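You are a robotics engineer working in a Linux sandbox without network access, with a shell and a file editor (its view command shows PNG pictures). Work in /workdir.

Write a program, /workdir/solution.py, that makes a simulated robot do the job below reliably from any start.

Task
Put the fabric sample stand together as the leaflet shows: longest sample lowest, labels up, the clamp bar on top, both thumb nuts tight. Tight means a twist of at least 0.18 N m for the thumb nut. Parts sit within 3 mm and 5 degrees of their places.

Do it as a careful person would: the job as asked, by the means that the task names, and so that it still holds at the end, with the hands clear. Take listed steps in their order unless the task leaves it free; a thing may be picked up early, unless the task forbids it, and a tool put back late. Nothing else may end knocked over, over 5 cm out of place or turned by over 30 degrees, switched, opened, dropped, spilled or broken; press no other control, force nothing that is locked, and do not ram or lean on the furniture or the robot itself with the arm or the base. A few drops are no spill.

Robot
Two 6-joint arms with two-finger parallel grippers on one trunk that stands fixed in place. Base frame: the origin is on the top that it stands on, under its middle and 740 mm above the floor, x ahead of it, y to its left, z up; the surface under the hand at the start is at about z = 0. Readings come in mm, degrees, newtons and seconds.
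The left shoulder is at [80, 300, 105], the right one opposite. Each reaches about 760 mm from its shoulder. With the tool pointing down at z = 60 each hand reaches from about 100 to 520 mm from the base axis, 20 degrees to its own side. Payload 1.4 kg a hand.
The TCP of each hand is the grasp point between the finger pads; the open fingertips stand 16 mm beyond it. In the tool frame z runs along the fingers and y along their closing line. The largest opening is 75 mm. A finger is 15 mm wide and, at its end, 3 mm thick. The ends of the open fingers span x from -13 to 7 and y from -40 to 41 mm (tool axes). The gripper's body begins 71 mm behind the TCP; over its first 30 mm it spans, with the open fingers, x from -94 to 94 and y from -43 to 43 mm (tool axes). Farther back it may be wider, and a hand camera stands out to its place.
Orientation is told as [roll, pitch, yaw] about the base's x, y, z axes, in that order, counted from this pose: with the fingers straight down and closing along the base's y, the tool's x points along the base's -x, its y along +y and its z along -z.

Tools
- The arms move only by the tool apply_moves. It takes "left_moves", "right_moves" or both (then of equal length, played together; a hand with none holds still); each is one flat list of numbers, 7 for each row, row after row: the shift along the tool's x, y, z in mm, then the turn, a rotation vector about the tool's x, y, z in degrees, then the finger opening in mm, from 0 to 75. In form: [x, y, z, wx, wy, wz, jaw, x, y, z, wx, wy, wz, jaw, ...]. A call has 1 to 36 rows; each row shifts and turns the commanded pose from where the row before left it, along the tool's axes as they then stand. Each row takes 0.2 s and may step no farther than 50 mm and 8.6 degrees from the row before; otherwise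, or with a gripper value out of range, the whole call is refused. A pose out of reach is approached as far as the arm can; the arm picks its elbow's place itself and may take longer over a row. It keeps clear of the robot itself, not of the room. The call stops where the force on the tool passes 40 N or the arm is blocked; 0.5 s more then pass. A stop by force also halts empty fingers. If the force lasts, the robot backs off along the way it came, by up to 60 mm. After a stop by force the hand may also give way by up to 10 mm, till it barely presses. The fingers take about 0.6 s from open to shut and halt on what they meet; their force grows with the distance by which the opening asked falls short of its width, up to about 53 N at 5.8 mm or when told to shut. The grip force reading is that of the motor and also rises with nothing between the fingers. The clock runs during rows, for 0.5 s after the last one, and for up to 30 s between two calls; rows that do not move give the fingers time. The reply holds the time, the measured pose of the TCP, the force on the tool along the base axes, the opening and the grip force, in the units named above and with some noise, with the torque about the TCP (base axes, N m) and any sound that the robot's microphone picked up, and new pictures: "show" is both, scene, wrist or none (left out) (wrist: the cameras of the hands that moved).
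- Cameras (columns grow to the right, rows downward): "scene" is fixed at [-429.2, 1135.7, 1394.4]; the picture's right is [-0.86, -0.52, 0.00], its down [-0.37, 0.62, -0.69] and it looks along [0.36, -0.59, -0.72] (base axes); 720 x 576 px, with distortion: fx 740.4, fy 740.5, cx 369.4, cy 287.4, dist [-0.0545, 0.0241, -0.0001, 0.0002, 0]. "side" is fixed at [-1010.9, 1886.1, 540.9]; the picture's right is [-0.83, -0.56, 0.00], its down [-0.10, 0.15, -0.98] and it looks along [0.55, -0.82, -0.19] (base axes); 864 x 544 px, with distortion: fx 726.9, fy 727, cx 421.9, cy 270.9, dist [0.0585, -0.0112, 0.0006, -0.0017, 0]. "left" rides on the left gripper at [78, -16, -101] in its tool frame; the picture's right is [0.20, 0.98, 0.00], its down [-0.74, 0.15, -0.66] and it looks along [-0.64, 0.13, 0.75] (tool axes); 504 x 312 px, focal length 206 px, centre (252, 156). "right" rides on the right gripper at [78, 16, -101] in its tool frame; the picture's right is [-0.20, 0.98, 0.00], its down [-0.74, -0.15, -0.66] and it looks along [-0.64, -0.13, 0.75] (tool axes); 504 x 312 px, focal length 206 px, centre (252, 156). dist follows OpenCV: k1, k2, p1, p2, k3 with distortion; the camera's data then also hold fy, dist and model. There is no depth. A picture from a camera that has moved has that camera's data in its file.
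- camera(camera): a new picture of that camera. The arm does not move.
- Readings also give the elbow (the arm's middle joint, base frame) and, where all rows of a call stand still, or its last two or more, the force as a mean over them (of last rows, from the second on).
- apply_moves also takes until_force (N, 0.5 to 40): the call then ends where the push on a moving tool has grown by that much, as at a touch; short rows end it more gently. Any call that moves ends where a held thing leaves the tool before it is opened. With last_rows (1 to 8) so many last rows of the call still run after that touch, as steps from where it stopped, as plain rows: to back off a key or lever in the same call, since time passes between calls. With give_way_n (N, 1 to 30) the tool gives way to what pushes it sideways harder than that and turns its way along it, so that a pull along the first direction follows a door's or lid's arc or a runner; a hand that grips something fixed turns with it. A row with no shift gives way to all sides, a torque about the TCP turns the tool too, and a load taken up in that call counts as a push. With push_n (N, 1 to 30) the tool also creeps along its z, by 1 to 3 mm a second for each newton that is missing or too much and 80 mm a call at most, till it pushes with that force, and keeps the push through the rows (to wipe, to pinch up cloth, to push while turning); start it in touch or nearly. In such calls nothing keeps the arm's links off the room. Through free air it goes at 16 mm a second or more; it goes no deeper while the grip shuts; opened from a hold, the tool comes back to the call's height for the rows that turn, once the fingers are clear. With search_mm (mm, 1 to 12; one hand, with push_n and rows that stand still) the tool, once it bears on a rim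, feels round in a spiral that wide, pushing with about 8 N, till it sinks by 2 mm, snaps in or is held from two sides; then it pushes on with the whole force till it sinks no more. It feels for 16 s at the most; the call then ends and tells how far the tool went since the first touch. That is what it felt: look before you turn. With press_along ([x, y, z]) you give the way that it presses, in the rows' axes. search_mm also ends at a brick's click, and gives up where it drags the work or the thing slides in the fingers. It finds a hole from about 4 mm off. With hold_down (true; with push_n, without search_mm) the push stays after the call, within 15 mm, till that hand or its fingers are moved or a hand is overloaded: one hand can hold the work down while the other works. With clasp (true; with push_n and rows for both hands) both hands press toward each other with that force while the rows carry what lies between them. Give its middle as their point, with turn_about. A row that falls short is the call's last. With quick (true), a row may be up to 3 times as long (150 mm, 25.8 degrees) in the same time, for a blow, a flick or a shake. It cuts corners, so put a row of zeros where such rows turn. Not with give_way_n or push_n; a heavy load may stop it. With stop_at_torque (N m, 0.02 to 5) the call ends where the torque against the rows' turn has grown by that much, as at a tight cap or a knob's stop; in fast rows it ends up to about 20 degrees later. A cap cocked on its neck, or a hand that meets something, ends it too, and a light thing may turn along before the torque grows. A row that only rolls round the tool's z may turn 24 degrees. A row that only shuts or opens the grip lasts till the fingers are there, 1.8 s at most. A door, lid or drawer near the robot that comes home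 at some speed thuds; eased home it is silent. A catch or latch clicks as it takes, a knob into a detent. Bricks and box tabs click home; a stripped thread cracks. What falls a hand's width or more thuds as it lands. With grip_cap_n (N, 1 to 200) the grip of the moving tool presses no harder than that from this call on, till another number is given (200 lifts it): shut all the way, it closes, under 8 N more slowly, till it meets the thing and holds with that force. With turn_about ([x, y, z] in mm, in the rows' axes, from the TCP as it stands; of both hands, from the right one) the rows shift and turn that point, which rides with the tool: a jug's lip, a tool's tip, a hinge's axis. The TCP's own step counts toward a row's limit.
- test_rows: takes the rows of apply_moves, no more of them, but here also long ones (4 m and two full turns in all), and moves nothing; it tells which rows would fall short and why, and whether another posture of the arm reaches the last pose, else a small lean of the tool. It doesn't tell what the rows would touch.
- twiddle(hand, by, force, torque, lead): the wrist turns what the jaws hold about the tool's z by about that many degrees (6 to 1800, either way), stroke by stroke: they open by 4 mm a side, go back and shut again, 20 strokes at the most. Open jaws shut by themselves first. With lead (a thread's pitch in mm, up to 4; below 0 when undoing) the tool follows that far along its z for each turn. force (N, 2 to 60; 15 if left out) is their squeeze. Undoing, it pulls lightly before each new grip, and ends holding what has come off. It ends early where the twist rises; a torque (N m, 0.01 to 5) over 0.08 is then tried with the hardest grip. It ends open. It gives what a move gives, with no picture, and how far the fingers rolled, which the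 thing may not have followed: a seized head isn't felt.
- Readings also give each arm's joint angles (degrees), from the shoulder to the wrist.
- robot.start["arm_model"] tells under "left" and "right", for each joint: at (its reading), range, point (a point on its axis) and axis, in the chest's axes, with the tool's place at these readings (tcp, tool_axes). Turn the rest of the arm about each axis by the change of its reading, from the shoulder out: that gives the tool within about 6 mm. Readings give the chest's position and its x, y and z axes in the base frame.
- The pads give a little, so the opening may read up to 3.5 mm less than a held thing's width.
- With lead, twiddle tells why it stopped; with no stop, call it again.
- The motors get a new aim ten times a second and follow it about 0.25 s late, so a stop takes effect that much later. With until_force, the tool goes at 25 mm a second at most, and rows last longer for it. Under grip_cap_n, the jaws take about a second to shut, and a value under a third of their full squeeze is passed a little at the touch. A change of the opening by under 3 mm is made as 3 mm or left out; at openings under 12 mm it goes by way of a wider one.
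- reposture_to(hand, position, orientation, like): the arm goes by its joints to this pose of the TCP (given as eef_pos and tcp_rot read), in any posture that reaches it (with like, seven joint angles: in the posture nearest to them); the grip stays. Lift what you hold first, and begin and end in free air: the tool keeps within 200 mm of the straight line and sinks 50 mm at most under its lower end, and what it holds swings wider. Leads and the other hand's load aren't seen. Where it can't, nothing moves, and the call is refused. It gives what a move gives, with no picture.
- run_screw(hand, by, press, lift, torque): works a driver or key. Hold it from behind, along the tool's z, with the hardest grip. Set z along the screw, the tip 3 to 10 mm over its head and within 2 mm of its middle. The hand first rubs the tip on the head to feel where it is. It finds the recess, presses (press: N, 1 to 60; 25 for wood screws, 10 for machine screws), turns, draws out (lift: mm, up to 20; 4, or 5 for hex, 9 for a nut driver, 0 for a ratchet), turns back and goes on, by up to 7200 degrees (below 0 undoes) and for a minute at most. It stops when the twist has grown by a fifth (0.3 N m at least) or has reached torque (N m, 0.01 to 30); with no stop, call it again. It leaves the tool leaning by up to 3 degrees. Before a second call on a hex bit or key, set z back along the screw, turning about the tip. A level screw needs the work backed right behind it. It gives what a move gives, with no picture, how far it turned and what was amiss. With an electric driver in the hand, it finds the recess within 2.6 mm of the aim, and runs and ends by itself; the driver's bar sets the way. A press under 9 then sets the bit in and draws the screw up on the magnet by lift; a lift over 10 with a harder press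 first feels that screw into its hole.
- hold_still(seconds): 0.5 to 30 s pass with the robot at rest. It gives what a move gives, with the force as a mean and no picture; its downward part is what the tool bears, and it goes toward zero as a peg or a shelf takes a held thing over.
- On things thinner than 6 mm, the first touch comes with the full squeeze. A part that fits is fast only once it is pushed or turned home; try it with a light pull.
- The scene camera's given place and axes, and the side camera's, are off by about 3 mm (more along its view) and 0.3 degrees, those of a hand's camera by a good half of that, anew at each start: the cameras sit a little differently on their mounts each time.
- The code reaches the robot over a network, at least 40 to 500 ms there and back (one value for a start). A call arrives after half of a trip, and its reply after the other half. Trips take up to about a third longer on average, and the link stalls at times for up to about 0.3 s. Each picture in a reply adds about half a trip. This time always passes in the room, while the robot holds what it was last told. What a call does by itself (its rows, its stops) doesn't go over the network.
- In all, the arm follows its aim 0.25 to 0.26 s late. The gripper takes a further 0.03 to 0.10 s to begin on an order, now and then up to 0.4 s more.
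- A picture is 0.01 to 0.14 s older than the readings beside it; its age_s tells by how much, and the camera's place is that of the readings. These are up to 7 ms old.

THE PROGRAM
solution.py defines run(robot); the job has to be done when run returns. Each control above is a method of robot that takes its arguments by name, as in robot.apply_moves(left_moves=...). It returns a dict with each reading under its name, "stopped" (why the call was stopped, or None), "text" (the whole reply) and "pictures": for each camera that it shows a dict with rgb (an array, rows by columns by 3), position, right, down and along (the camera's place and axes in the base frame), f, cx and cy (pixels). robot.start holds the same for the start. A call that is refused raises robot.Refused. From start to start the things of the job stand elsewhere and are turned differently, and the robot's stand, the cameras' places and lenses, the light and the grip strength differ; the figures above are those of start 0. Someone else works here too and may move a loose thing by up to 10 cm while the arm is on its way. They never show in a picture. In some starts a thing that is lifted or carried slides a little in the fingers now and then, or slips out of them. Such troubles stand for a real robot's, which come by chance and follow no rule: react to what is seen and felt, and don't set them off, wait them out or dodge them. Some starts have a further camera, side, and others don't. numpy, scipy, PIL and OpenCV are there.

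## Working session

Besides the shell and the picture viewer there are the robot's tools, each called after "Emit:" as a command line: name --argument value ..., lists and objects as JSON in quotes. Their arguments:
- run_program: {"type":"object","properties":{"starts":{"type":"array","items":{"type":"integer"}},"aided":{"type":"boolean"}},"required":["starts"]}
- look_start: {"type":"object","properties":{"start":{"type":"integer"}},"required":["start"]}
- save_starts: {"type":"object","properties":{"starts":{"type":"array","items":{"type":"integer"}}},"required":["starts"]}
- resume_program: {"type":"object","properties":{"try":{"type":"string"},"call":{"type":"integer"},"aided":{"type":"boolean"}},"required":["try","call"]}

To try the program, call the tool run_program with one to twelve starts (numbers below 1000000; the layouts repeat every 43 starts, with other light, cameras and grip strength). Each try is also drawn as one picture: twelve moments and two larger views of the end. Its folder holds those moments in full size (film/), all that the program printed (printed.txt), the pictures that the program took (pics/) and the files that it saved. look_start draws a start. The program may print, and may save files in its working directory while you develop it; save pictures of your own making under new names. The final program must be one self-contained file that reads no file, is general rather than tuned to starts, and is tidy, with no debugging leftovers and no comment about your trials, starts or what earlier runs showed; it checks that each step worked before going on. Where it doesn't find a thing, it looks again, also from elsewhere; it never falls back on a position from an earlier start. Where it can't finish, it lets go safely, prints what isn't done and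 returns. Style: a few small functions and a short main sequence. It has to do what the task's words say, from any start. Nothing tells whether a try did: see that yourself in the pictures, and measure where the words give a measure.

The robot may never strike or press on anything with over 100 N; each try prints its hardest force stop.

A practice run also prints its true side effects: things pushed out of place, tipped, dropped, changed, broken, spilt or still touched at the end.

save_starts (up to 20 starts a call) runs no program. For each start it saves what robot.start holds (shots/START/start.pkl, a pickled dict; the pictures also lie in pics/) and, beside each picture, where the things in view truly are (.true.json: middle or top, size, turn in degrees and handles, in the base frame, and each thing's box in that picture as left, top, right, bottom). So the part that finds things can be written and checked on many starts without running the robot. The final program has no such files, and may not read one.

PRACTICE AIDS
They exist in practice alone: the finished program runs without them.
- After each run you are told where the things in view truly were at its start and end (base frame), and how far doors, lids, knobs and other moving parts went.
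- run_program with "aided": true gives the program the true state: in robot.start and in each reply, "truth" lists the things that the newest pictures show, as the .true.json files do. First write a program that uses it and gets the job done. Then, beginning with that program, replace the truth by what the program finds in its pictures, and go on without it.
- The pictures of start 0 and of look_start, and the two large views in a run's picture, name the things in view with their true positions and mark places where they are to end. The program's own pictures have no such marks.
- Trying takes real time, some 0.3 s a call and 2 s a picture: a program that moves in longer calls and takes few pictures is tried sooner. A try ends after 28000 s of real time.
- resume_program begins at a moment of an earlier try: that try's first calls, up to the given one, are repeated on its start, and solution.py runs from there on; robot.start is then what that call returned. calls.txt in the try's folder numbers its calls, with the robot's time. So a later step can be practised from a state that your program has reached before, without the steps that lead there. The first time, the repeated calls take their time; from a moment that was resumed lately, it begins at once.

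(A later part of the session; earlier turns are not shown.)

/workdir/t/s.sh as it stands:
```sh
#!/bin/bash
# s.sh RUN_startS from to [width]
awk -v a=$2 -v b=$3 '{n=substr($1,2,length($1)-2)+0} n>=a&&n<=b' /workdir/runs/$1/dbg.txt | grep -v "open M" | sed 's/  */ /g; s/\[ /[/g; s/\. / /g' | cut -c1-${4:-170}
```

```bash
cd /workdir && bash t/s.sh 033_start302 225 345 190 | grep -v " tap "
```

```text
[226] PLAN t=615 grey sample [140 -53.1 0 -99.8] ('mount', 'left', 1.0, array([-25., 0., 0., 180.]), 24, array([60 , 0 , 67.8, 0 ]))
[230] obs left dcam 0.4 0.1 foot grey clam | lost 
[232] obs left dcam 0.3 0.0 foot grey clam | lost 
[233] over [0.5 0 15.3 0.2 0 -0.1] [141.3 -50.8 0 -99.5] [([144.0, -51.0, 4.0], 171.0, 0)]
[235] grip 49.0 51.0 tip [146.8 -27.7 4.3] F [0.0, 1.2, 11.4] M [0.08, 0.16, -0.12]
[236] held d [0.7 -0.5 -0 -0.1 0.3 -0.8] [33 0.9] holes 2 tip [-24.7 0.3 4.3] load [142.7 -51.8 -0 -100.3] [([146.0, -52.0, 4.0], 170.0, 0)]
[238] STOP stopped in row 17 (left hand): the held thing left the tool; the commanded pose is now the measured one left joints allow a turn about the tool's z of: [160.0, -80.0] heard: thud 
[238] TROUBLE the left arm was stopped
[243] obs left dcam 0.3 0.1 foot beig? grey clam seco | lost 
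[244] obs scene dcam 0.0 0.0 foot clam seco | lost 
[244] PLAN t=653 grey sample [360.4 82.2 9.1 -8.8] ('mount', 'right', 0.6, array([-25., 0., 0., 180.]), 20, array([60 , 0 , 67.8, 0 ]))
[248] obs right dcam 0.3 0.1 foot beig grey clam seco | lost 
[250] obs right dcam 0.8 0.1 foot beig grey seco | lost 
[251] over [-1.1 -1.3 16.1 0.2 0.4 0 ] [364.4 79.3 1.4 -8.3] [([368.0, 79.0, 4.0], -98.0, 0)]
[253] grip 49.0 50.8 tip [339.4 78.7 6.3] F [0.0, -0.3, 7.7] M [-0.09, 0.05, -0.04]
[254] held d [-0.7 2.6 -0.9 -0.3 0.2 2.2] [37 0.7] holes 2 tip [-24.7 -1.1 5.8] load [363.5 77.5 0.5 -6.1] [([369.0, 76.0, 4.0], -96.0, 0)]
[257] obs right dcam 0.3 0.1 foot beig seco | lost 
[266] threaded right grey sample [-0.1 0.3 -1.2] q [41.2 30.9 69 67.7 -14.1 -41 ] load [421 -30 87.6 -0 ] [([426.0, -30.0, 91.0], -90.0, 9)]
[269] let go [420.6 -29.6 71.4 0.1] [421.1 -30.3 67.8 -0 ] [([425.0, -30.0, 76.0], -90.0, 7)]
[271] PLAN t=709 clamp bar [272 -180.4 -0 15.7] ('mount', 'right', 0.8, array([-13., 0., 0., 180.]), 20, array([71 , 0 , 75.8, 0 ]))
[273] obs right dcam 0.4 0.1 foot? clam | lost 
[275] obs right dcam 0.5 0.1 foot clam | lost 
[276] over [-0.4 0.5 17 -0.2 0.4 -0 ] [272.1 -180.4 -0 15.7] [([276.0, -180.0, 5.0], 106.0, 0)]
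[278] grip 49.0 51.3 tip [258.4 -182.8 3.3] F [-2.9, -1.7, 12.5] M [-0.07, 0.07, -0.05]
[279] held d [1.4 1 -0.5 -0.2 0 -0.4] [30 1.] holes 2 tip [-15.5 -1 4 ] load [272.9 -178.2 -0.5 15.4] [([276.0, -178.0, 5.0], 105.0, 0)]
[282] obs right dcam 0.5 0.1 foot grey | lost 
[291] threaded right clamp bar [0.4 1 -0.6] q [38.8 35.6 62.1 69.5 -11.4 -36 ] load [432.5 -29.3 87.4 0.1] [([435.0, -30.0, 93.0], 90.0, 2)]
[294] let go [432.5 -28.7 75.7 0.2] [432.1 -30.3 75.8 -0 ] [([435.0, -30.0, 81.0], 90.0, 0)]
[296] PLAN t=764 first thumb nut [98.6 182.1 -0 0.1] ('mount', 'right', 4.3, array([-0.7, 1.2, 0 , -60 ]), 28, array([100 , 0 , 91.5, -90 ]))
[298] obs right dcam 0.3 0.0 firs | lost 
[300] obs right dcam 0.3 0.1 firs | lost 
[301] over [1.6 -1.5 27 0 0 -0.1] [98.9 181.7 0 0.1] [([102.0, 182.0, 9.0], 171.0, 0), ([502.0, 55.0, 9.0], 63.0, 0)]
[302] STOP None right hand out of reach, approached as far as the arm can: row 2 (row 2: the arm would meet the robot's body; short by 4.0 mm and 0.0 degrees) right joints allow a turn about
[302] TROUBLE the right arm was stopped
[304] PLAN t=778 first thumb nut [98.9 181.7 0 0.1] ('mount', 'right', 6.0, array([-0.9, 1.6, 0 , -60 ]), 38, array([100 , 0 , 91.5, -90 ]))
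[306] obs right dcam 0.2 0.1 firs | lost 
[308] obs right dcam 0.1 0.0 firs | lost 
[309] over [0.6 -0.2 24.8 0.1 -0.1 0.1] [99 181.5 0 0.1] [([102.0, 182.0, 9.0], 171.0, 0), ([502.0, 55.0, 9.0], 63.0, 0)]
[311] grip 26.0 50.9 tip [96.8 182.4 5.3] F [1.1, -1.8, 4.8] M [-0.07, 0.08, 0.02]
[312] held d [-0.2 0.1 0.1 0 -0.2 -0 ] [18 0.8] holes 0 tip [-0.9 1.6 5.8] load [98.1 180.8 0.1 0.1] [([101.0, 182.0, 9.0], 171.0, 0), ([502.0, 55.0, 9.0], 63.0, 0)]
[314] STOP stopped in row 9 (right hand): the held thing left the tool; the commanded pose is now the measured one right joints allow a turn about the tool's z of: [140.0, -100.0] stopped in
[314] TROUBLE the right arm was stopped
[321] obs left dcam 0.1 0.0 foot clam firs seco | lost 
[322] obs scene dcam 0.0 0.0 foot seco | lost 
[322] PLAN t=805 first thumb nut [322.6 81.5 2 -60 ] ('mount', 'right', 0.4, array([-0.6, 1 , 0 , -60 ]), 24, array([100 , 0 , 91.5, -90 ]))
[326] obs right dcam 1.1 0.3 foot firs seco | lost 
[328] obs right dcam 0.2 0.1 foot firs seco | lost 
[329] over [-0.2 0 22 -0.3 0.3 -0.1] [323.3 80.8 0.1 -60 ] [([327.0, 81.0, 9.0], 126.0, 0), ([502.0, 55.0, 9.0], 63.0, 0)]
[331] grip 26.0 50.5 tip [323.5 82.2 4.7] F [0.1, -1.9, 4.1] M [-0.01, 0.06, -0.04]
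[332] held d [-0.3 0 -0.1 0 -0 -0 ] [17 1.] holes 0 tip [-0.9 1.3 5.1] load [323.1 80.6 0.1 -60 ] [([327.0, 81.0, 9.0], 126.0, 0), ([502.0, 55.0, 9.0], 63.0, 0)]
[334] STOP stopped in row 11 (right hand): the held thing left the tool; the commanded pose is now the measured one right joints allow a turn about the tool's z of: [140.0, -110.0] heard: th
[334] TROUBLE the right arm was stopped
[339] obs right dcam 0.1 0.1 foot clam | lost firs
[340] obs scene dcam 0.0 0.0 foot clam firs seco | lost 
[340] PLAN t=832 first thumb nut [184.6 -211.1 -0.4 -78.8] ('mount', 'left', 0.8, array([1.6, 0.4, 0 , -165 ]), 33, array([100 , 0 , 91.5, -60 ]))
[344] obs left dcam 0.1 0.0 firs | lost 
```

```bash
cd /workdir && grep "PLAN\|TROUBLE\|threaded\|LEAF" runs/033_start315/dbg.txt | sed 's/  */ /g; s/\[ /[/g; s/\. / /g; s/array//g' | cut -c1-150
```

```text
[15] LEAFLET [570.8 -186.5 -0 -2.7] foot [366.9 -177.3 -0 0.3]
[126] PLAN t=421 navy sample [354 -579.9 0 -100.9] ('mount', 'right', 0.6, ([37.7, 0 , 0 , 180 ]), 15, ([-3 , 0 , 19.8, 0 ]))
[142] threaded right navy sample [0.1 -0.8 -3.4] q [20.9 14.6 92 64.1 -5.1 -19.5] load [362.4 -183.7 88.2 -0.1] [([362.0, -181.0, 92.0], -90.0, 2)]
[147] PLAN t=469 teal sample [134.3 -125 -0 113 ] ('mount', 'right', 0.8, ([18.1, 0 , 0 , 180 ]), 15, ([7.5, 0 , 27.8, 0 ]))
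[163] threaded right teal sample [-0 0.7 -2.6] q [21.7 12.1 94.8 63.4 -5.3 -20 ] load [372.4 -182.6 88.7 0.3] [([372.0, -181.0, 92.0], -89.0, 2)]
[168] PLAN t=522 green sample [341.9 232.7 0 30.7] ('mount', 'right', 2.5, ([6.1, 0 , 0 , 180 ]), 38, ([18 , 0 , 35.8, 0 ]))
[186] threaded right green sample [1 -0.7 -2.7] q [27.6 -8.3 120.2 36.7 -16.5 -22 ] load [383.8 -183.3 88.2 -0.2] [([382.0, -181.0, 93.0], -90.0, 2)]
[191] PLAN t=581 yellow sample [422.9 -356.9 -0 16 ] ('mount', 'right', 0.2, ([6.3, 0 , 0 , 180 ]), 15, ([28.5, 0 , 43.8, 0 ]))
[208] threaded right yellow sample [-0.3 -0.1 -1.7] q [21.1 13.5 92.8 63.4 -5.4 -20.2] load [392.9 -182.9 88.8 0.1] [([393.0, -181.0, 94.0], -90.0, 3)
[213] PLAN t=640 red sample [382.5 -5.4 0 164 ] ('lay', 'left', 2.7, ([6.5, 0 , 0 , -0 ]), 8, ([140., 50., 0., 100.]))
[231] PLAN t=676 red sample [139.1 50.4 0 99.4] ('mount', 'right', 0.2, ([6.5, 0 , 0 , 180 ]), 15, ([39 , 0 , 51.8, 0 ]))
[249] threaded right red sample [-0.2 -0.6 -1.9] q [20.2 16.4 89.2 64.7 -4.9 -19.5] load [403.5 -183.3 89 -0.1] [([403.0, -181.0, 94.0], -90.0, 3)]
[254] PLAN t=728 beige sample [484.8 -624.1 0 -49.2] ('mount', 'right', 0.4, ([-12.1, 0 , 0 , 180 ]), 20, ([49.5, 0 , 59.8, 0 ]))
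[270] threaded right beige sample [-0.6 0.1 -1.6] q [22 10.2 97.5 58.1 -7.2 -19.9] load [413.7 -182.8 85.6 0.2] [([415.0, -180.0, 90.0], -90.0, 3)]
[510] PLAN t=1156 grey sample [128 -403.9 -0 -96.8] ('lay', 'right', 3.4, ([37.5, 0 , 0 , 180 ]), 16, ([290., -450., 0., 0.]))
[527] PLAN t=1187 grey sample [290 -452 0 0.5] ('mount', 'right', 0.3, ([-12.5, 0 , 0 , 180 ]), 15, ([60 , 0 , 67.8, 0 ]))
[529] TROUBLE the grey sample has been moved
[531] PLAN t=1195 grey sample [312.7 -452.2 -0 -179.7] ('lay', 'right', 3.3, ([-12.5, 0 , 0 , -0 ]), 0, ([265., -475., 0., 40.]))
[546] PLAN t=1221 grey sample [265.5 -474.8 0 39.5] ('mount', 'right', 0.5, ([-12.5, 0 , 0 , 180 ]), 15, ([60 , 0 , 67.8, 0 ]))
[562] threaded right grey sample [-0.1 0.1 -1.6] q [20.4 17.5 88.2 65.2 -5.3 -19.5] load [425.2 -182.7 85.3 0.1] [([425.0, -181.0, 90.0], -90.0, 4)]
[567] PLAN t=1277 clamp bar [214 -301.3 0 -16.3] ('lay', 'right', 3.1, ([39., 0., 0., 180.]), 8, ([215., -25., 0., 60.]))
[576] TROUBLE the right arm has no free way
[584] PLAN t=1311 clamp bar [216.7 -299.9 0 0.2] ('lay', 'right', 3.0, ([26., 0., 0., 180.]), 8, ([215., -25., 0., 60.]))
[599] PLAN t=1339 clamp bar [216.7 -23.7 0 60.3] ('mount', 'right', 0.3, ([-26., 0., 0., 180.]), 15, ([71 , 0 , 75.8, 0 ]))
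[615] threaded right clamp bar [0.1 -0.2 -1.9] q [20.3 15.2 90.8 63.6 -5.2 -20.1] load [436.1 -183.2 86.7 0.1] [([435.0, -181.0, 93.0], 90.0, 2)]
[620] PLAN t=1400 first thumb nut [447.2 91.4 -0 0 ] ('mount', 'right', 0.6, ([1., 1., 0., -135.]), 28, ([100 , 0 , 91.5, -30 ]))
[637] threaded right first thumb nut [0.2 -0.2 -1.4] q [17.8 14.1 93.1 48.1 -1.3 -2 ] load [465.2 -183.1 91.2 -30 ] [([465.0, -180.0, 100.0], 77.0, 0)
[815] PLAN t=2094 second thumb nut [249.2 119.7 -0 -0.1] ('mount', 'right', 0.1, ([0.4, 0.6, 0 , -120 ]), 15, ([42 , 0 , 91.5, -45 ]))
[833] threaded right second thumb nut [-0.4 1.1 -0.9] q [20.4 14.8 89.6 63.8 -0.9 -4.6] load [406.5 -181.8 91.5 -44.9] [([464.0, -178.0, 94.0], 38.0, 
```

```bash
cd /workdir && cat t/low.py; python3 t/low.py 033 | tail -30
```

```text
import re,glob,sys
for d in sorted(glob.glob(f'runs/{sys.argv[1]}*')):
    o=[];taps=0
    for l in open(d+'/dbg.txt'):
        m=re.match(r'\[(\d+)\]',l)
        if not m: continue
        n=int(m[1])
        if ' tap ' in l: taps+=1
        if 'threaded' in l:
            w=l.split();t0=n;name=w[2][0]+':'+w[3][:4]
            if 'None' in l[:60]: o.append(f'{name} X');t0=None
            else: tilt=re.findall(r', (\d+)\)',l)
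        if ('let go' in l or 'sticks' in l) and taps and t0:
            o.append(f"{name} {taps-1}"+(f"/{(n-t0)//2-1}t{tilt[0]}" if 'firs' not in name and 'seco' not in name else '')+('!' if 'sticks' in l else ''));taps=0
    print(d[-3:],' '.join(f'{x:13s}' for x in o))
302 r:navy 1/0t2  r:teal 1/0t3  l:gree 2/0t2  l:yell 1/0t2  l:red 2/0t2   r:beig 1/0t3  r:grey 1/0t9  r:clam 2/0t2  l:firs 6      l:seco 1     
315 r:navy 1/0t2  r:teal 1/0t2  r:gree 1/0t2  r:yell 1/0t3  r:red 1/0t3   r:beig 1/0t3  r:grey 1/0t4  r:clam 1/0t2  r:firs 1      r:seco 2     
319 r:navy 1/0t2  r:teal 1/0t3  r:gree 1/0t3  r:yell 1/0t3  r:red 1/0t3   r:beig 1/0t2  r:grey 1/0t3  r:clam 2/0t3  r:firs 1      r:seco X      r:seco 14    
323 r:navy 1/0t2  r:teal 1/0t1  r:gree 1/0t3  r:yell 1/0t3  r:red 1/0t2   r:beig 1/0t3  r:grey 1/0t3  r:clam 1/0t2  r:firs 2      r:seco 2     
327 r:navy 1/0t2  r:teal 1/0t2  r:gree 3/0t1  r:yell 1/0t2  r:red 1/0t2   r:beig 1/0t2  r:grey 2/0t3  r:clam 1/0t2  r:firs 3      r:seco 1     
328 r:navy 1/0t2  r:teal 1/0t3  r:gree 1/0t2  r:yell 1/0t4  l:red 2/0t2   r:beig 1/0t3  r:grey 1/0t3  r:clam 1/0t3  r:firs 2      r:seco 1     
329 r:navy 1/0t3  r:teal 1/0t2  r:gree 2/0t2  r:yell 1/0t3  r:red 1/0t3   r:beig 1/0t3  r:grey 1/0t3  r:clam 1/0t3  r:firs 1      r:seco 2     
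332 l:navy 4/6t1  r:teal 1/0t4  l:gree 2/0t2  r:yell 1/0t3  l:red 9/8t1!  r:red 1/0t3   r:beig 1/0t3  r:grey 1/0t3  r:clam 1/0t3  r:firs 3      l:seco 1     
335 r:navy 1/0t2  r:teal 1/0t3  r:gree 1/0t3  r:yell 1/0t3  r:red 1/0t3   r:beig 1/0t2  r:grey 1/0t3  r:clam 1/0t1  r:firs 2      r:seco X      r:seco 14    
338 r:navy 1/0t2  l:teal 1/0t2  r:gree 1/0t3  r:yell 1/0t2  l:red 1/0t2   l:beig 1/0t2  r:grey 1/0t2  l:clam 1/0t2  r:firs X      r:firs X      r:firs X      r:firs X      r:firs X      r:firs 100   
339 r:navy 1/0t3  r:teal 1/0t2  r:gree 1/0t3  r:yell 1/0t3  l:red 4/3t2   r:beig 1/0t3  r:grey 1/0t4  r:clam 1/0t2  l:firs 4      l:seco 5     
341 r:navy 1/0t2  r:teal 1/0t2  r:gree 2/0t1  r:yell 2/0t2  r:red 1/0t2   r:beig 1/2t2  r:grey 1/0t2  r:clam 2/0t2  l:firs 1      r:seco 1     
```

```bash
cd /workdir && bash t/s.sh 033_start315 0 126 110 | awk '{printf "%s;; ", $0} END {print ""}' | sed 's/obs //g; s/dcam//g' | cut -c1-4200; bash t/s.sh 033_start315 495 535 170
```

```text
[1] scene  0.3 0.0 foot teal yell red clam | lost navy gree beig grey firs seco;; [6] scene  0.1 0.0 foot teal yell red clam firs | lost navy gree beig grey seco;; [9] left  10.7 5.7 gree red firs seco | lost navy beig grey;; [10] scene  1.0 0.0 foot teal gree yell clam firs | lost navy beig grey;; [14] right  11.9 4.9 foot yell red clam seco | lost navy beig grey;; [15] scene  0.2 0.0 foot teal gree yell red clam firs | lost navy beig grey;; [15] LEAFLET [570.8 -186.5 -0 -2.7] foot [366.9 -177.3 -0 0.3];; [16] scene  0.1 0.0 foot teal gree yell red beig clam firs | lost navy grey;; [20] left  1.7 0.7 teal red seco | lost navy grey;; [21] scene  0.2 0.0 foot navy teal gree yell red beig clam firs seco | lost grey;; [25] right  5.1 1.1 foot teal red | lost grey;; [26] scene  0.1 0.0 foot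 navy teal gree yell red beig clam firs seco | lost grey;; [30] left  1.8 0.3 foot teal red clam | lost grey;; [31] scene  0.1 0.0 foot navy gree yell red beig firs seco | lost grey;; [35] right  0.4 0.1 gree red firs seco | lost grey;; [36] scene  0.1 0.0 foot navy teal gree yell red beig firs seco | lost grey;; [40] left  0.3 0.1 teal gree red firs seco | lost grey;; [41] scene  0.1 0.0 foot navy teal gree yell red beig clam firs seco | lost grey;; [45] right  0.5 0.1 foot teal yell red firs | lost grey;; [46] scene  0.0 0.0 foot navy teal gree yell red beig clam firs seco | lost grey;; [50] left  0.2 0.1 teal gree red firs seco | lost grey;; [51] scene  0.0 0.0 foot navy teal gree yell beig clam firs | lost grey;; [55] right  0.5 0.1 foot navy yell red seco | lost grey;; [56] scene  0.0 0.0 foot teal gree yell red beig clam firs seco | lost grey;; [60] left  0.3 0.1 foot teal gree red firs | lost grey;; [61] scene  0.0 0.0 foot navy teal gree yell beig clam firs | lost grey;; [65] right  0.6 0.1 foot gree yell red firs seco | lost grey;; [66] scene  0.0 0.0 foot navy teal gree red beig clam firs seco | lost grey;; [70] left  0.5 0.2 gree red firs seco | lost grey;; [71] scene  0.0 0.0 foot navy teal gree yell red beig clam | lost grey;; [75] right  1.0 0.2 foot navy yell red clam | lost grey;; [76] scene  0.0 0.0 foot navy teal gree yell red beig clam firs seco | lost grey;; [80] left  0.4 0.2 gree | lost grey;; [81] scene  0.0 0.0 foot navy teal yell red beig clam firs | lost grey;; [85] right  0.4 0.2 foot navy yell beig | lost grey;; [86] scene  0.0 0.0 foot navy teal gree yell red beig clam firs seco | lost grey;; [90] left  0.1 0.1 gree firs | lost grey;; [91] scene  0.0 0.0 foot navy teal yell red beig clam firs | lost grey;; [95] right  0.4 0.2 foot navy yell beig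 | lost grey;; [96] scene  0.0 0.0 foot navy teal gree yell red clam firs seco | lost grey;; [100] left  0.0 0.0 | lost grey;; [101] scene  0.0 0.0 foot navy teal gree yell red beig clam firs seco | lost grey;; [105] right  0.8 0.4 navy yell beig | lost grey;; [106] scene  0.0 0.0 foot navy teal gree yell red beig clam firs seco | lost grey;; [110] left  0.0 0.0 | lost grey;; [111] scene  0.0 0.0 foot navy teal gree yell red beig clam | lost grey;; [115] right  0.3 0.1 yell beig | lost grey;; [116] scene  0.0 0.0 foot navy teal gree yell red beig clam firs seco | lost grey;; [120] left  0.0 0.0 | lost grey;; [121] scene  0.0 0.0 foot navy teal gree yell red beig clam firs seco | lost grey;; [125] right  0.4 0.1 navy beig | lost grey;; [126] scene  0.0 0.0 foot navy teal gree yell red beig clam firs seco | lost grey;; [126] PLAN t=421 navy sample [354 -579.9 0 -100.9] ('mount', 'right', 0.6, array([37.7, 0 , 0 , 180 ]), 15, ar;;  File "solution.py", line 1746, in run;;  try: main(R);;  ~~~~^^^;;  File "solution.py", line 1680, in run;;  job.attempt(job.park, job.arm.side);;  ~~~~~~~~~~~^^^^^^^^^^^^^^^^^^^^^^^^;;  File "solution.py", line 1697, in g;;  if before: before(*a,**k);;  ~~~~~~^^^^^^^^;;  File "solution.py", line 1730, in keep;;  if time.time()-T0>LIMIT or R.troubles>14: raise RuntimeError('dev limit');;  ^^^^^^^^^^^^^^^^^^^^^^^^^^^^^^^;; RuntimeError: dev limit;; ;; 
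[495] obs scene dcam 0.0 0.0 foot beig clam firs seco | lost grey
[499] obs left dcam 0.2 0.1 seco | lost grey
[500] obs scene dcam 0.0 0.0 foot beig clam firs seco | lost grey
[504] obs right dcam 0.3 0.2 foot | lost grey
[505] obs scene dcam 0.0 0.0 foot beig clam firs seco | lost grey
[509] obs left dcam 0.1 0.1 foot grey clam | lost 
[510] obs scene dcam 0.0 0.0 foot beig grey? firs seco | lost 
[510] PLAN t=1156 grey sample [128 -403.9 -0 -96.8] ('lay', 'right', 3.4, array([37.5, 0 , 0 , 180 ]), 16, array([290., -450., 0., 0.]))
[514] obs right dcam 0.3 0.1 grey | lost 
[516] obs right dcam 0.6 0.0 grey | lost 
[517] over [-0.5 0.2 14.2 0.2 -0 0 ] [129.1 -402.5 0 -97.6] [([125.0, -422.0, 4.0], -8.0, 0)]
[519] grip 49.0 52.0 tip [123.8 -438.9 2.8] F [-2.9, -2.0, 11.1] M [-0.15, -0.01, -0.07]
[520] held d [-0 -0.1 1.1 0.1 -0.2 -0.3] [30 0.6] holes 2 tip [36.8 0.4 2 ] load [128.5 -402.4 1.1 -97.9] [([124.0, -421.0, 4.0], -8.0, 0)]
[523] obs right dcam 0.0 0.0 | lost 
[525] let go [290 -452 0 0.5] [290 -452 0 0.5] [([313.0, -448.0, 4.0], 90.0, 1)]
[527] PLAN t=1187 grey sample [290 -452 0 0.5] ('mount', 'right', 0.3, array([-12.5, 0 , 0 , 180 ]), 15, array([60 , 0 , 67.8, 0 ]))
[529] REPLACE grey sample [26.2 -0.4 -3.2 3.2 3.1 -179.9]
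[529] obs right dcam 0.2 0.1 foot beig grey | lost 
[529] TROUBLE the grey sample has been moved
[531] PLAN t=1195 grey sample [312.7 -452.2 -0 -179.7] ('lay', 'right', 3.3, array([-12.5, 0 , 0 , -0 ]), 0, array([265., -475., 0., 40.]))
[533] obs right dcam 0.5 0.2 foot grey | lost 
[535] obs right dcam 0.6 0.1 foot grey | lost 
```

```bash
cd /workdir && cat t/mont.py && python3 t/mont.py 1 2 runs/033_start315/d0006.jpg runs/033_start315/d0509.jpg runs/033_start315/d0516.jpg runs/033_start315/d0514.jpg
```

```text
import sys,cv2,numpy as np
# usage: mont.py scale cols files...
sc=float(sys.argv[1]);cols=int(sys.argv[2]);fs=sys.argv[3:]
ims=[]
for f in fs:
    im=cv2.imread(f);im=cv2.resize(im,None,fx=sc,fy=sc,interpolation=cv2.INTER_CUBIC if sc>1 else cv2.INTER_AREA)
    cv2.putText(im,f.split('/')[-1][:-4],(3,16),0,0.55,(0,0,255),2);ims.append(im)
H=max(i.shape[0] for i in ims);W=max(i.shape[1] for i in ims)
ims=[cv2.copyMakeBorder(i,0,H-i.shape[0],0,W-i.shape[1],0) for i in ims]
while len(ims)%cols: ims.append(np.zeros((H,W,3),np.uint8))
cv2.imwrite('/workdir/v/m.png',np.vstack([np.hstack(ims[i:i+cols]) for i in range(0,len(ims),cols)]))
```

View /workdir/v/m.png

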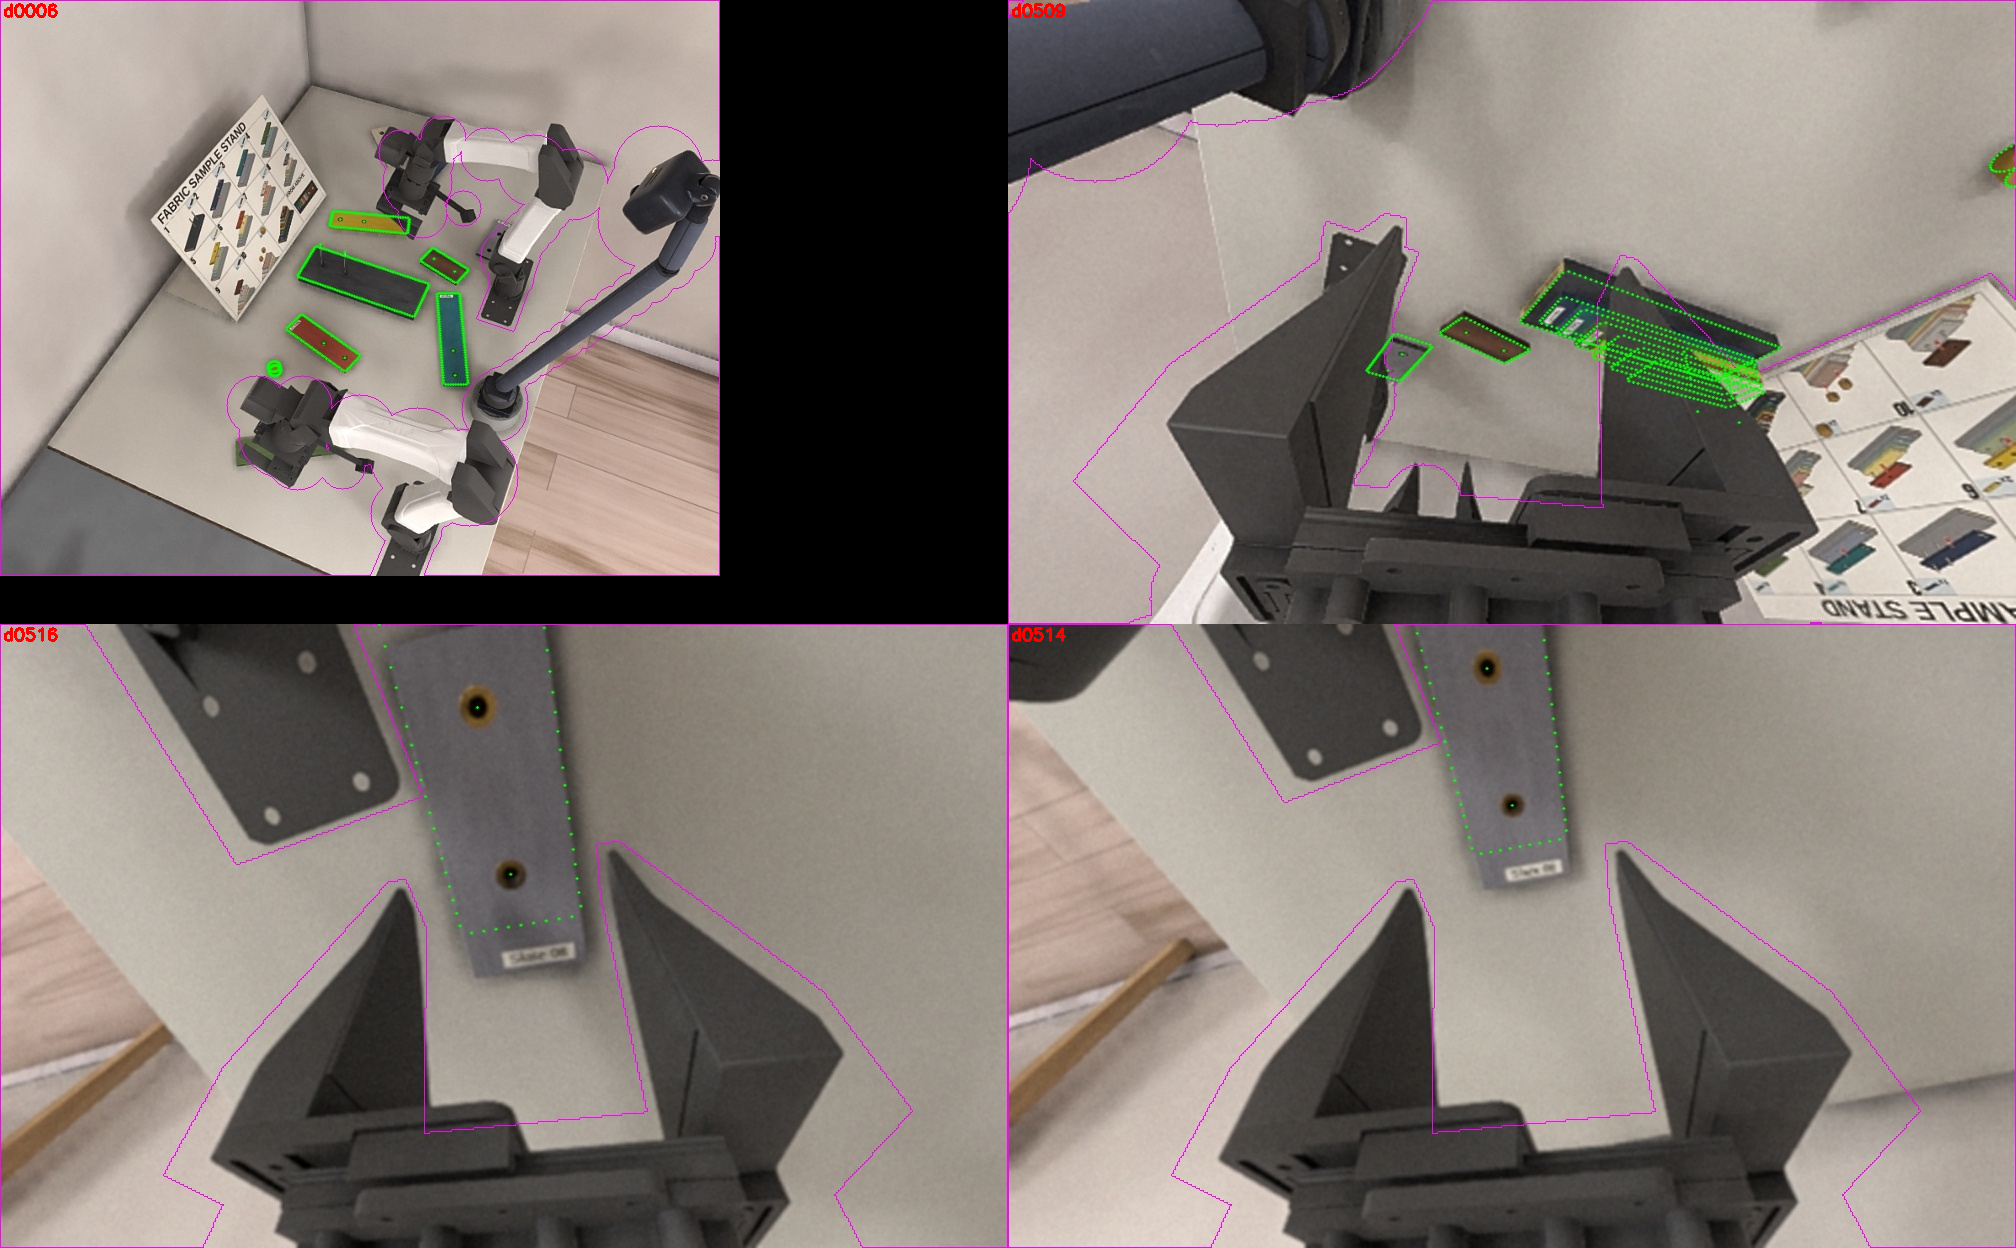

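```bash
cd /workdir && for s in 319 335; do n=$(grep "PLAN.*second" runs/033_start$s/dbg.txt | tail -1 | sed 's/\].*//; s/\[//'); bash t/s.sh 033_start$s $n $((n+62)) 175 | sed 's/hov z.*//'; done
```

```text
[479] PLAN t=1646 second thumb nut [173.8 -43.8 -0 -0 ] ('mount', 'right', 0.1, array([0.4, 0.6, 0 , -120 ]), 15, array([42 , 0 , 91.5, -75 ]))
[481] obs right dcam 0.3 0.2 foot clam seco | lost 
[483] obs right dcam 0.3 0.1 foot clam seco | lost 
[484] over [-0 0.3 23.3 0.2 0.1 -0 ] [173.8 -43.8 -0 -0 ] [([454.0, -78.0, 94.0], 105.0, 0), ([175.0, -42.0, 9.0], -142.0, 0)]
[486] grip 25.8 56.1 tip [174.7 -41.4 2.4] F [0.8, -0.2, 4.4] M [-0.06, -0.02, -0.05]
[487] held d [-0.1 0.3 0.2 -0 -0 -0.1] [18 1.] holes 0 tip [1.7 2.5 2.6] load [172.8 -43.4 0.2 -0.1] [([454.0, -78.0, 94.0], 105.0, 0), ([174.0, -42.0, 9.0], -141.0, 0)]
[490] obs right dcam 0.8 0.3 foot clam | lost 
[493] tap [-3 5.2] [-2.8 5.7 -0.1] 
[495] tap [0 0.] [-0.7 -1 0.1] 
[497] tap [0.2 0.2] [0.2 1 -0.2] 
[499] tap [0.5 -0.2] [-0.2 -0.5 -0 ] 
[501] tap [1 -0.2] [1.9 -0.7 0.1] 
[503] tap [-1.2 0.5] [-0.8 0.6 0.1] 
[505] tap [1 0.2] [1.3 0.8 -0 ] 
[507] tap [0.8 -0.8] [1.7 -0.7 -0.3] 
[509] tap [0.5 -1.5] [-0.7 -1.9 -0 ] 
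[511] tap [0.8 -1.2] [0.6 -0.8 0 ] 
[513] tap [-1.8 -0.2] [-1.6 -0.8 0.1] 
[513] threaded right second thumb nut None q [27.2 23.7 77.6 65.5 1.9 3.3] load [412.3 -124.5 98.1 -29.4] [([454.0, -78.0, 94.0], 106.0, 0), ([413.0, -123.0, 106.0], -170.0, 2
[516] obs right dcam 0.1 0.0 foot clam? | lost 
[519] tap [-3 5.2] [-2.5 5.1 -0.1] 
[521] tap [0 0.] [-0.7 -0.9 0.1] 
[523] tap [0.2 0.5] [0.5 -0.1 -0.1] 
[525] tap [-0.8 1 ] [-0.5 1.6 -5.9] 
[525] threaded right second thumb nut [-0.6 1.7 -0.1] q [27.4 25.1 77 65.6 2 2.9] load [413.3 -121.9 92.1 -29.7] [([454.0, -78.0, 94.0], 106.0, 0), ([414.0, -120.0, 100.0], -1
[525] let go [413.3 -121.9 92.1 -29.7] [413.8 -123.6 91.5 -29.7] [([454.0, -78.0, 94.0], 106.0, 0), ([414.0, -120.0, 100.0], -170.0, 0)]
[529] obs right dcam 1.4 0.4 foot clam | lost 
[531] grip 26.1 56.0 tip [414.4 -122.7 95.2] F [2.1, -0.5, 4.2] M [0.01, 0.08, -0.04]
[538] grip 26.1 56.3 tip [413.6 -125.3 94.4] F [-2.7, -2.5, 0.4] M [-0.06, -0.42, -0.05]
[501] PLAN t=1580 second thumb nut [94.4 -52.8 0 -0.1] ('mount', 'right', 1.8, array([-1.2, 0.7, 0 , -30 ]), 28, array([42 , 0 , 91.5, -165 ]))
[503] obs right dcam 2.1 0.5 seco | lost 
[505] obs right dcam 0.6 0.1 seco | lost 
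[506] over [0.9 -0.4 22.9 -0.3 -0.2 -0.2] [94.5 -52.3 0 -0.1] [([95.0, -51.0, 9.0], 113.0, 0), ([455.0, -79.0, 94.0], 19.0, 0)]
[508] grip 25.8 54.0 tip [92.5 -52.8 2 ] F [0.2, -0.3, 4.5] M [-0.06, -0.01, -0.02]
[509] held d [0.4 -0.2 0.1 0 0.1 0 ] [16 1.] holes 0 tip [-1.4 0.5 2.4] load [93.5 -53.4 0.1 -0.1] [([94.0, -52.0, 9.0], 113.0, 0), ([455.0, -79.0, 94.0], 19.0, 0)]
[512] obs right dcam 0.4 0.1 foot clam | lost 
[516] tap [-3 5.2] [-3.8 4.4 -0.5] 
[518] tap [0 0.] [-0.5 -0.3 -0.5] 
[520] tap [0.8 0.2] [1.5 0.3 -0.7] 
[522] tap [0 1.] [0.2 1.8 -0.8] 
[524] tap [0.5 -0.8] [-0.1 -1.8 -0.4] 
[526] tap [0.2 0.5] [1.4 0.6 -0.8] 
[528] tap [-0.5 0.8] [-0.4 2 -0.6] 
[530] tap [0.8 -0.8] [0.2 -1.7 -0.9] 
[533] tap [0 0.5] [0.1 -0.1 -0.5] 
[535] tap [-1.2 0.8] [-1 1.2 -1.2] 
[538] tap [-1.5 -0.5] [-2.1 0.4 -0.4] 
[538] threaded right second thumb nut None q [27.5 8.2 99.5 46.3 1.8 3.2] load [412.8 -123.3 97.6 -119.5] [([415.0, -122.0, 106.0], -7.0, 2), ([455.0, -79.0, 94.0], 19.0, 0)]
[541] obs right dcam 0.1 0.0 foot clam | lost 
[547] tap [-3.1 5.1] [-3.3 5.6 -0.7] 
[549] tap [0 0.] [-0 -0.3 -0.7] 
[551] tap [0 1.2] [1.1 1.1 -0.6] 
[553] tap [-0.8 1 ] [-1 0.7 -6.2] 
[553] threaded right second thumb nut [-1.8 1.1 -0.7] q [27.5 9.3 99.2 46.4 1.9 2.7] load [412.7 -122.4 91.8 -119.8] [([414.0, -120.0, 100.0], -9.0, 0), ([455.0, -79.0, 94.0],
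[553] let go [412.7 -122.4 91.8 -119.8] [414.5 -123.5 91.5 -119.9] [([414.0, -120.0, 100.0], -9.0, 0), ([455.0, -79.0, 94.0], 19.0, 0)]
[557] obs right dcam 1.1 0.3 foot clam | lost 
[559] grip 25.8 53.6 tip [414.8 -122.8 95.7] F [-2.2, 0.4, 3.1] M [-0.03, -0.02, -0.04]
```

```bash
cd /workdir && bash t/s.sh 033_start332 165 222 175 | sed 's/hov z//' | cut -c1-150; cat t/stick.py; python3 t/stick.py 033_start332 193 213 166
```

```text
[165] grip 48.6 50.0 tip [444.8 161.9 4.4] F [-2.9, -0.6, 10.0] M [0.09, 0.21, 0.04]
[166] held d [0.3 0.9 -1.2 -0 0.1 0.1] [54 1.] holes 2 tip [-5.8 -0.8 5 ] load [450.4 163 -1.2 -2.5] [([450.0, 164.0, 4.0], -92.0, 0)]
[169] obs left dcam 0.4 0.1 foot yell | lost 
[173] tap [-0 6.] [-0.3 6.5 -0.2]  2.8 rot [0.7 0.7 -0.1] F [-2.9, 3.4, -0.3]
[175] tap [0 0.] [-0.1 0.1 -2.2]  9.8 rot [1.1 0.7 0.1] F [0.3, 0.9, -0.5]
[177] tap [0.2 -1 ] [-0.5 -1.7 -0.6]  5.0 rot [0.9 0.5 0.1] F [0.1, 2.4, 0.6]
[180] tap [1 -0.2] [0.8 -0.7 1.1]  7.7 rot [0.8 0.5 0 ] F [-0.3, -0.2, 0.6]
[182] tap [-1.2 0 ] [-1.2 1.2 2.6]  8.6 rot [0.6 0.4 -0 ] F [0.3, -0.4, 0.7]
[184] tap [0.8 1 ] [1.1 0.7 0.5]  12.1 rot [0.9 0.5 0.3] F [-1.6, 1.9, 1.0]
[186] tap [-1.2 -0.2] [-1.3 0.5 -0 ]  7.1 rot [0.6 0.6 0.1] F [-0.4, -0.1, -0.1]
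[188] tap [0.2 1.5] [0.3 1.8 4.1]  8.2 rot [0.4 0.1 -0.1] F [0.1, 0.3, -0.1]
[190] tap [-1.2 -0.8] [-1.1 -0.8 0.9]  13.0 rot [0.7 0.6 0.3] F [-1.4, 0.9, 0.3]
[194] tap [1.8 -0.5] [1.6 -1.5 -2.7]  11.8 rot [1.1 0.8 0.1] F [-1.7, 1.7, -0.9]
[194] threaded left red sample [1.8 -0.9 1.2] q [-53.8 46.3 43.8 70.1 26.1 49.4] load [404.1 -81.1 95.7 0 ] [([405.0, -80.0, 99.0], -89.0, 1)]
[212] TROUBLE the red sample sticks on the posts
[216] obs left dcam 0.3 0.1 foot yell | lost 
[218] let go [414.6 26.7 0.3 0.3] [414.6 26.7 0.3 0.3] [([415.0, 28.0, 5.0], -89.0, 1)]
[220] PLAN t=638 red sample [414.6 26.7 0 0.3] ('mount', 'right', 0.4, array([6.5, 0 , 0 , 180 ]), 15, array([39 , 0 , 51.8, 0 ]))
import sys;sys.path.insert(0,'/workdir')
from lib import *
np.set_printoptions(precision=1)
L=pickle.load(open(f'runs/{sys.argv[1]}/log.pkl','rb'));a,b=map(int,sys.argv[2:4]);size=int(sys.argv[4])
for e in L:
    r=e['reply'];n=e.get('n',0)
    if a<=n<=b and 'truth' in r and e['name']=='apply_moves':
        side='left' if 'left_moves' in e['kw'] else 'right';T=read_pose(r,side)
        t=[t for t in r['truth'] if t['size'][1]==size];f=[t for t in r['truth'] if t['size'][1]==280]
        print(n,len(e['kw'][side+'_moves'])//7,apply(T,[[0,0,16]])[0],r[side+'_tcp_rot'],r[side+'_ft_force'],r[side+'_moment'],[(x['centre'],x['yaw'],x['tilt']) for x in t+f])
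193 6 [406.  -77.  118.9] [2.5, -35.5, 0.0] [0.2, -3.8, 0.6] [0.04, 0.04, -0.02] [([405.0, -81.0, 113.0], -90.0, 0), ([365.0, -80.0, 49.0], -90.0, 0)]
194 9 [405.6 -77.5 104.5] [4.1, -34.6, -0.9] [-1.7, 1.7, -0.9] [0.0, 0.0, -0.01] [([405.0, -80.0, 99.0], -89.0, 1), ([365.0, -80.0, 49.0], -90.0, 0)]
195 33 [405.9 -76.4  95.9] [1.9, -36.0, 0.2] [-1.4, 1.9, -1.2] [-0.03, 0.01, -0.03] [([405.0, -80.0, 91.0], -90.0, 1), ([365.0, -80.0, 49.0], -90.0, 0)]
196 3 [405.7 -76.5  95.5] [1.8, -36.0, 0.4] [-1.3, -1.1, 5.5] [0.04, 0.03, 0.02] [([405.0, -80.0, 91.0], -90.0, 1), ([365.0, -80.0, 49.0], -90.0, 0)]
197 2 [405.4 -76.1 105.9] [2.0, -35.8, 0.7] [-1.2, 2.1, -1.7] [-0.03, -0.01, -0.02] [([405.0, -80.0, 101.0], -89.0, 1), ([365.0, -80.0, 49.0], -90.0, 0)]
198 33 [405.3 -76.5  96.8] [1.8, -36.1, 0.4] [-0.9, 2.7, -1.6] [-0.06, 0.04, -0.1] [([404.0, -80.0, 92.0], -90.0, 2), ([365.0, -80.0, 49.0], -90.0, 0)]
199 3 [405.7 -76.8  95.3] [1.6, -36.1, 0.7] [-1.4, 0.1, 4.9] [-0.02, 0.01, -0.01] [([405.0, -80.0, 91.0], -89.0, 2), ([365.0, -80.0, 49.0], -90.0, 0)]
200 2 [406.2 -76.7 110.3] [1.3, -36.2, 0.9] [-1.6, 3.2, -1.2] [-0.05, -0.02, -0.06] [([405.0, -80.0, 105.0], -89.0, 2), ([365.0, -80.0, 49.0], -90.0, 0)]
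201 33 [409.7 -77.2 106.5] [0.8, -37.4, 1.2] [-2.2, 3.4, 1.5] [-0.02, -0.04, -0.02] [([409.0, -80.0, 102.0], -89.0, 3), ([365.0, -80.0, 49.0], -90.0, 0)]
202 5 [409.3 -77.6 106.1] [0.5, -37.3, 1.5] [-2.0, -0.3, 7.1] [0.07, -0.01, 0.03] [([409.0, -80.0, 102.0], -89.0, 3), ([365.0, -80.0, 49.0], -90.0, 0)]
203 2 [403.9 -78.8 109.1] [1.3, -35.9, 0.5] [-1.7, 2.8, -0.9] [0.03, 0.01, -0.02] [([405.0, -80.0, 104.0], -89.0, 2), ([365.0, -80.0, 49.0], -90.0, 0)]
204 33 [409.3 -78.  106.3] [0.8, -37.2, 1.0] [-2.0, 3.1, 1.1] [-0.02, -0.01, -0.01] [([408.0, -81.0, 102.0], -90.0, 3), ([365.0, -80.0, 49.0], -90.0, 0)]
205 5 [408.8 -78.5 105.7] [0.5, -37.1, 1.4] [-1.0, 1.2, 8.0] [0.05, 0.0, 0.02] [([408.0, -82.0, 102.0], -89.0, 3), ([365.0, -80.0, 49.0], -90.0, 0)]
206 2 [406.1 -77.3 109.4] [1.2, -35.7, 0.8] [-1.3, 3.0, -1.8] [0.02, -0.03, -0.02] [([405.0, -80.0, 105.0], -89.0, 2), ([365.0, -80.0, 49.0], -90.0, 0)]
207 33 [409.8 -77.7 106.4] [0.6, -37.4, 1.5] [-1.9, 2.7, 1.2] [0.0, -0.02, -0.02] [([409.0, -81.0, 102.0], -89.0, 3), ([365.0, -80.0, 49.0], -90.0, 0)]
208 5 [409.2 -77.9 105.9] [0.3, -37.3, 1.8] [-1.4, -0.3, 4.8] [0.06, 0.04, 0.02] [([409.0, -81.0, 102.0], -89.0, 3), ([365.0, -80.0, 49.0], -90.0, 0)]
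209 2 [404.  -78.3 107.2] [2.0, -35.6, -0.5] [-1.4, 2.5, -0.7] [-0.03, -0.02, 0.02] [([405.0, -80.0, 102.0], -90.0, 1), ([365.0, -80.0, 49.0], -90.0, 0)]
210 33 [409.5 -77.5 106.4] [0.9, -37.3, 1.2] [-2.5, 2.9, 1.2] [-0.02, 0.03, 0.02] [([409.0, -81.0, 102.0], -89.0, 3), ([365.0, -80.0, 49.0], -90.0, 0)]
211 5 [409.2 -78.  105.9] [0.6, -37.2, 1.5] [-1.4, -0.4, 7.6] [0.04, 0.02, 0.03] [([409.0, -81.0, 102.0], -89.0, 3), ([365.0, -80.0, 49.0], -90.0, 0)]
212 2 [406.7 -76.7 109.3] [1.3, -35.8, 1.0] [-3.4, 2.6, -1.7] [0.02, 0.0, -0.03] [([406.0, -80.0, 105.0], -89.0, 2), ([365.0, -80.0, 49.0], -90.0, 0)]
213 4 [405.8 -75.2 132.6] [0.5, -36.2, 1.5] [-2.4, 2.4, -2.2] [0.01, -0.03, 0.03] [([405.0, -79.0, 128.0], -89.0, 2), ([365.0, -80.0, 49.0], -90.0, 0)]
```

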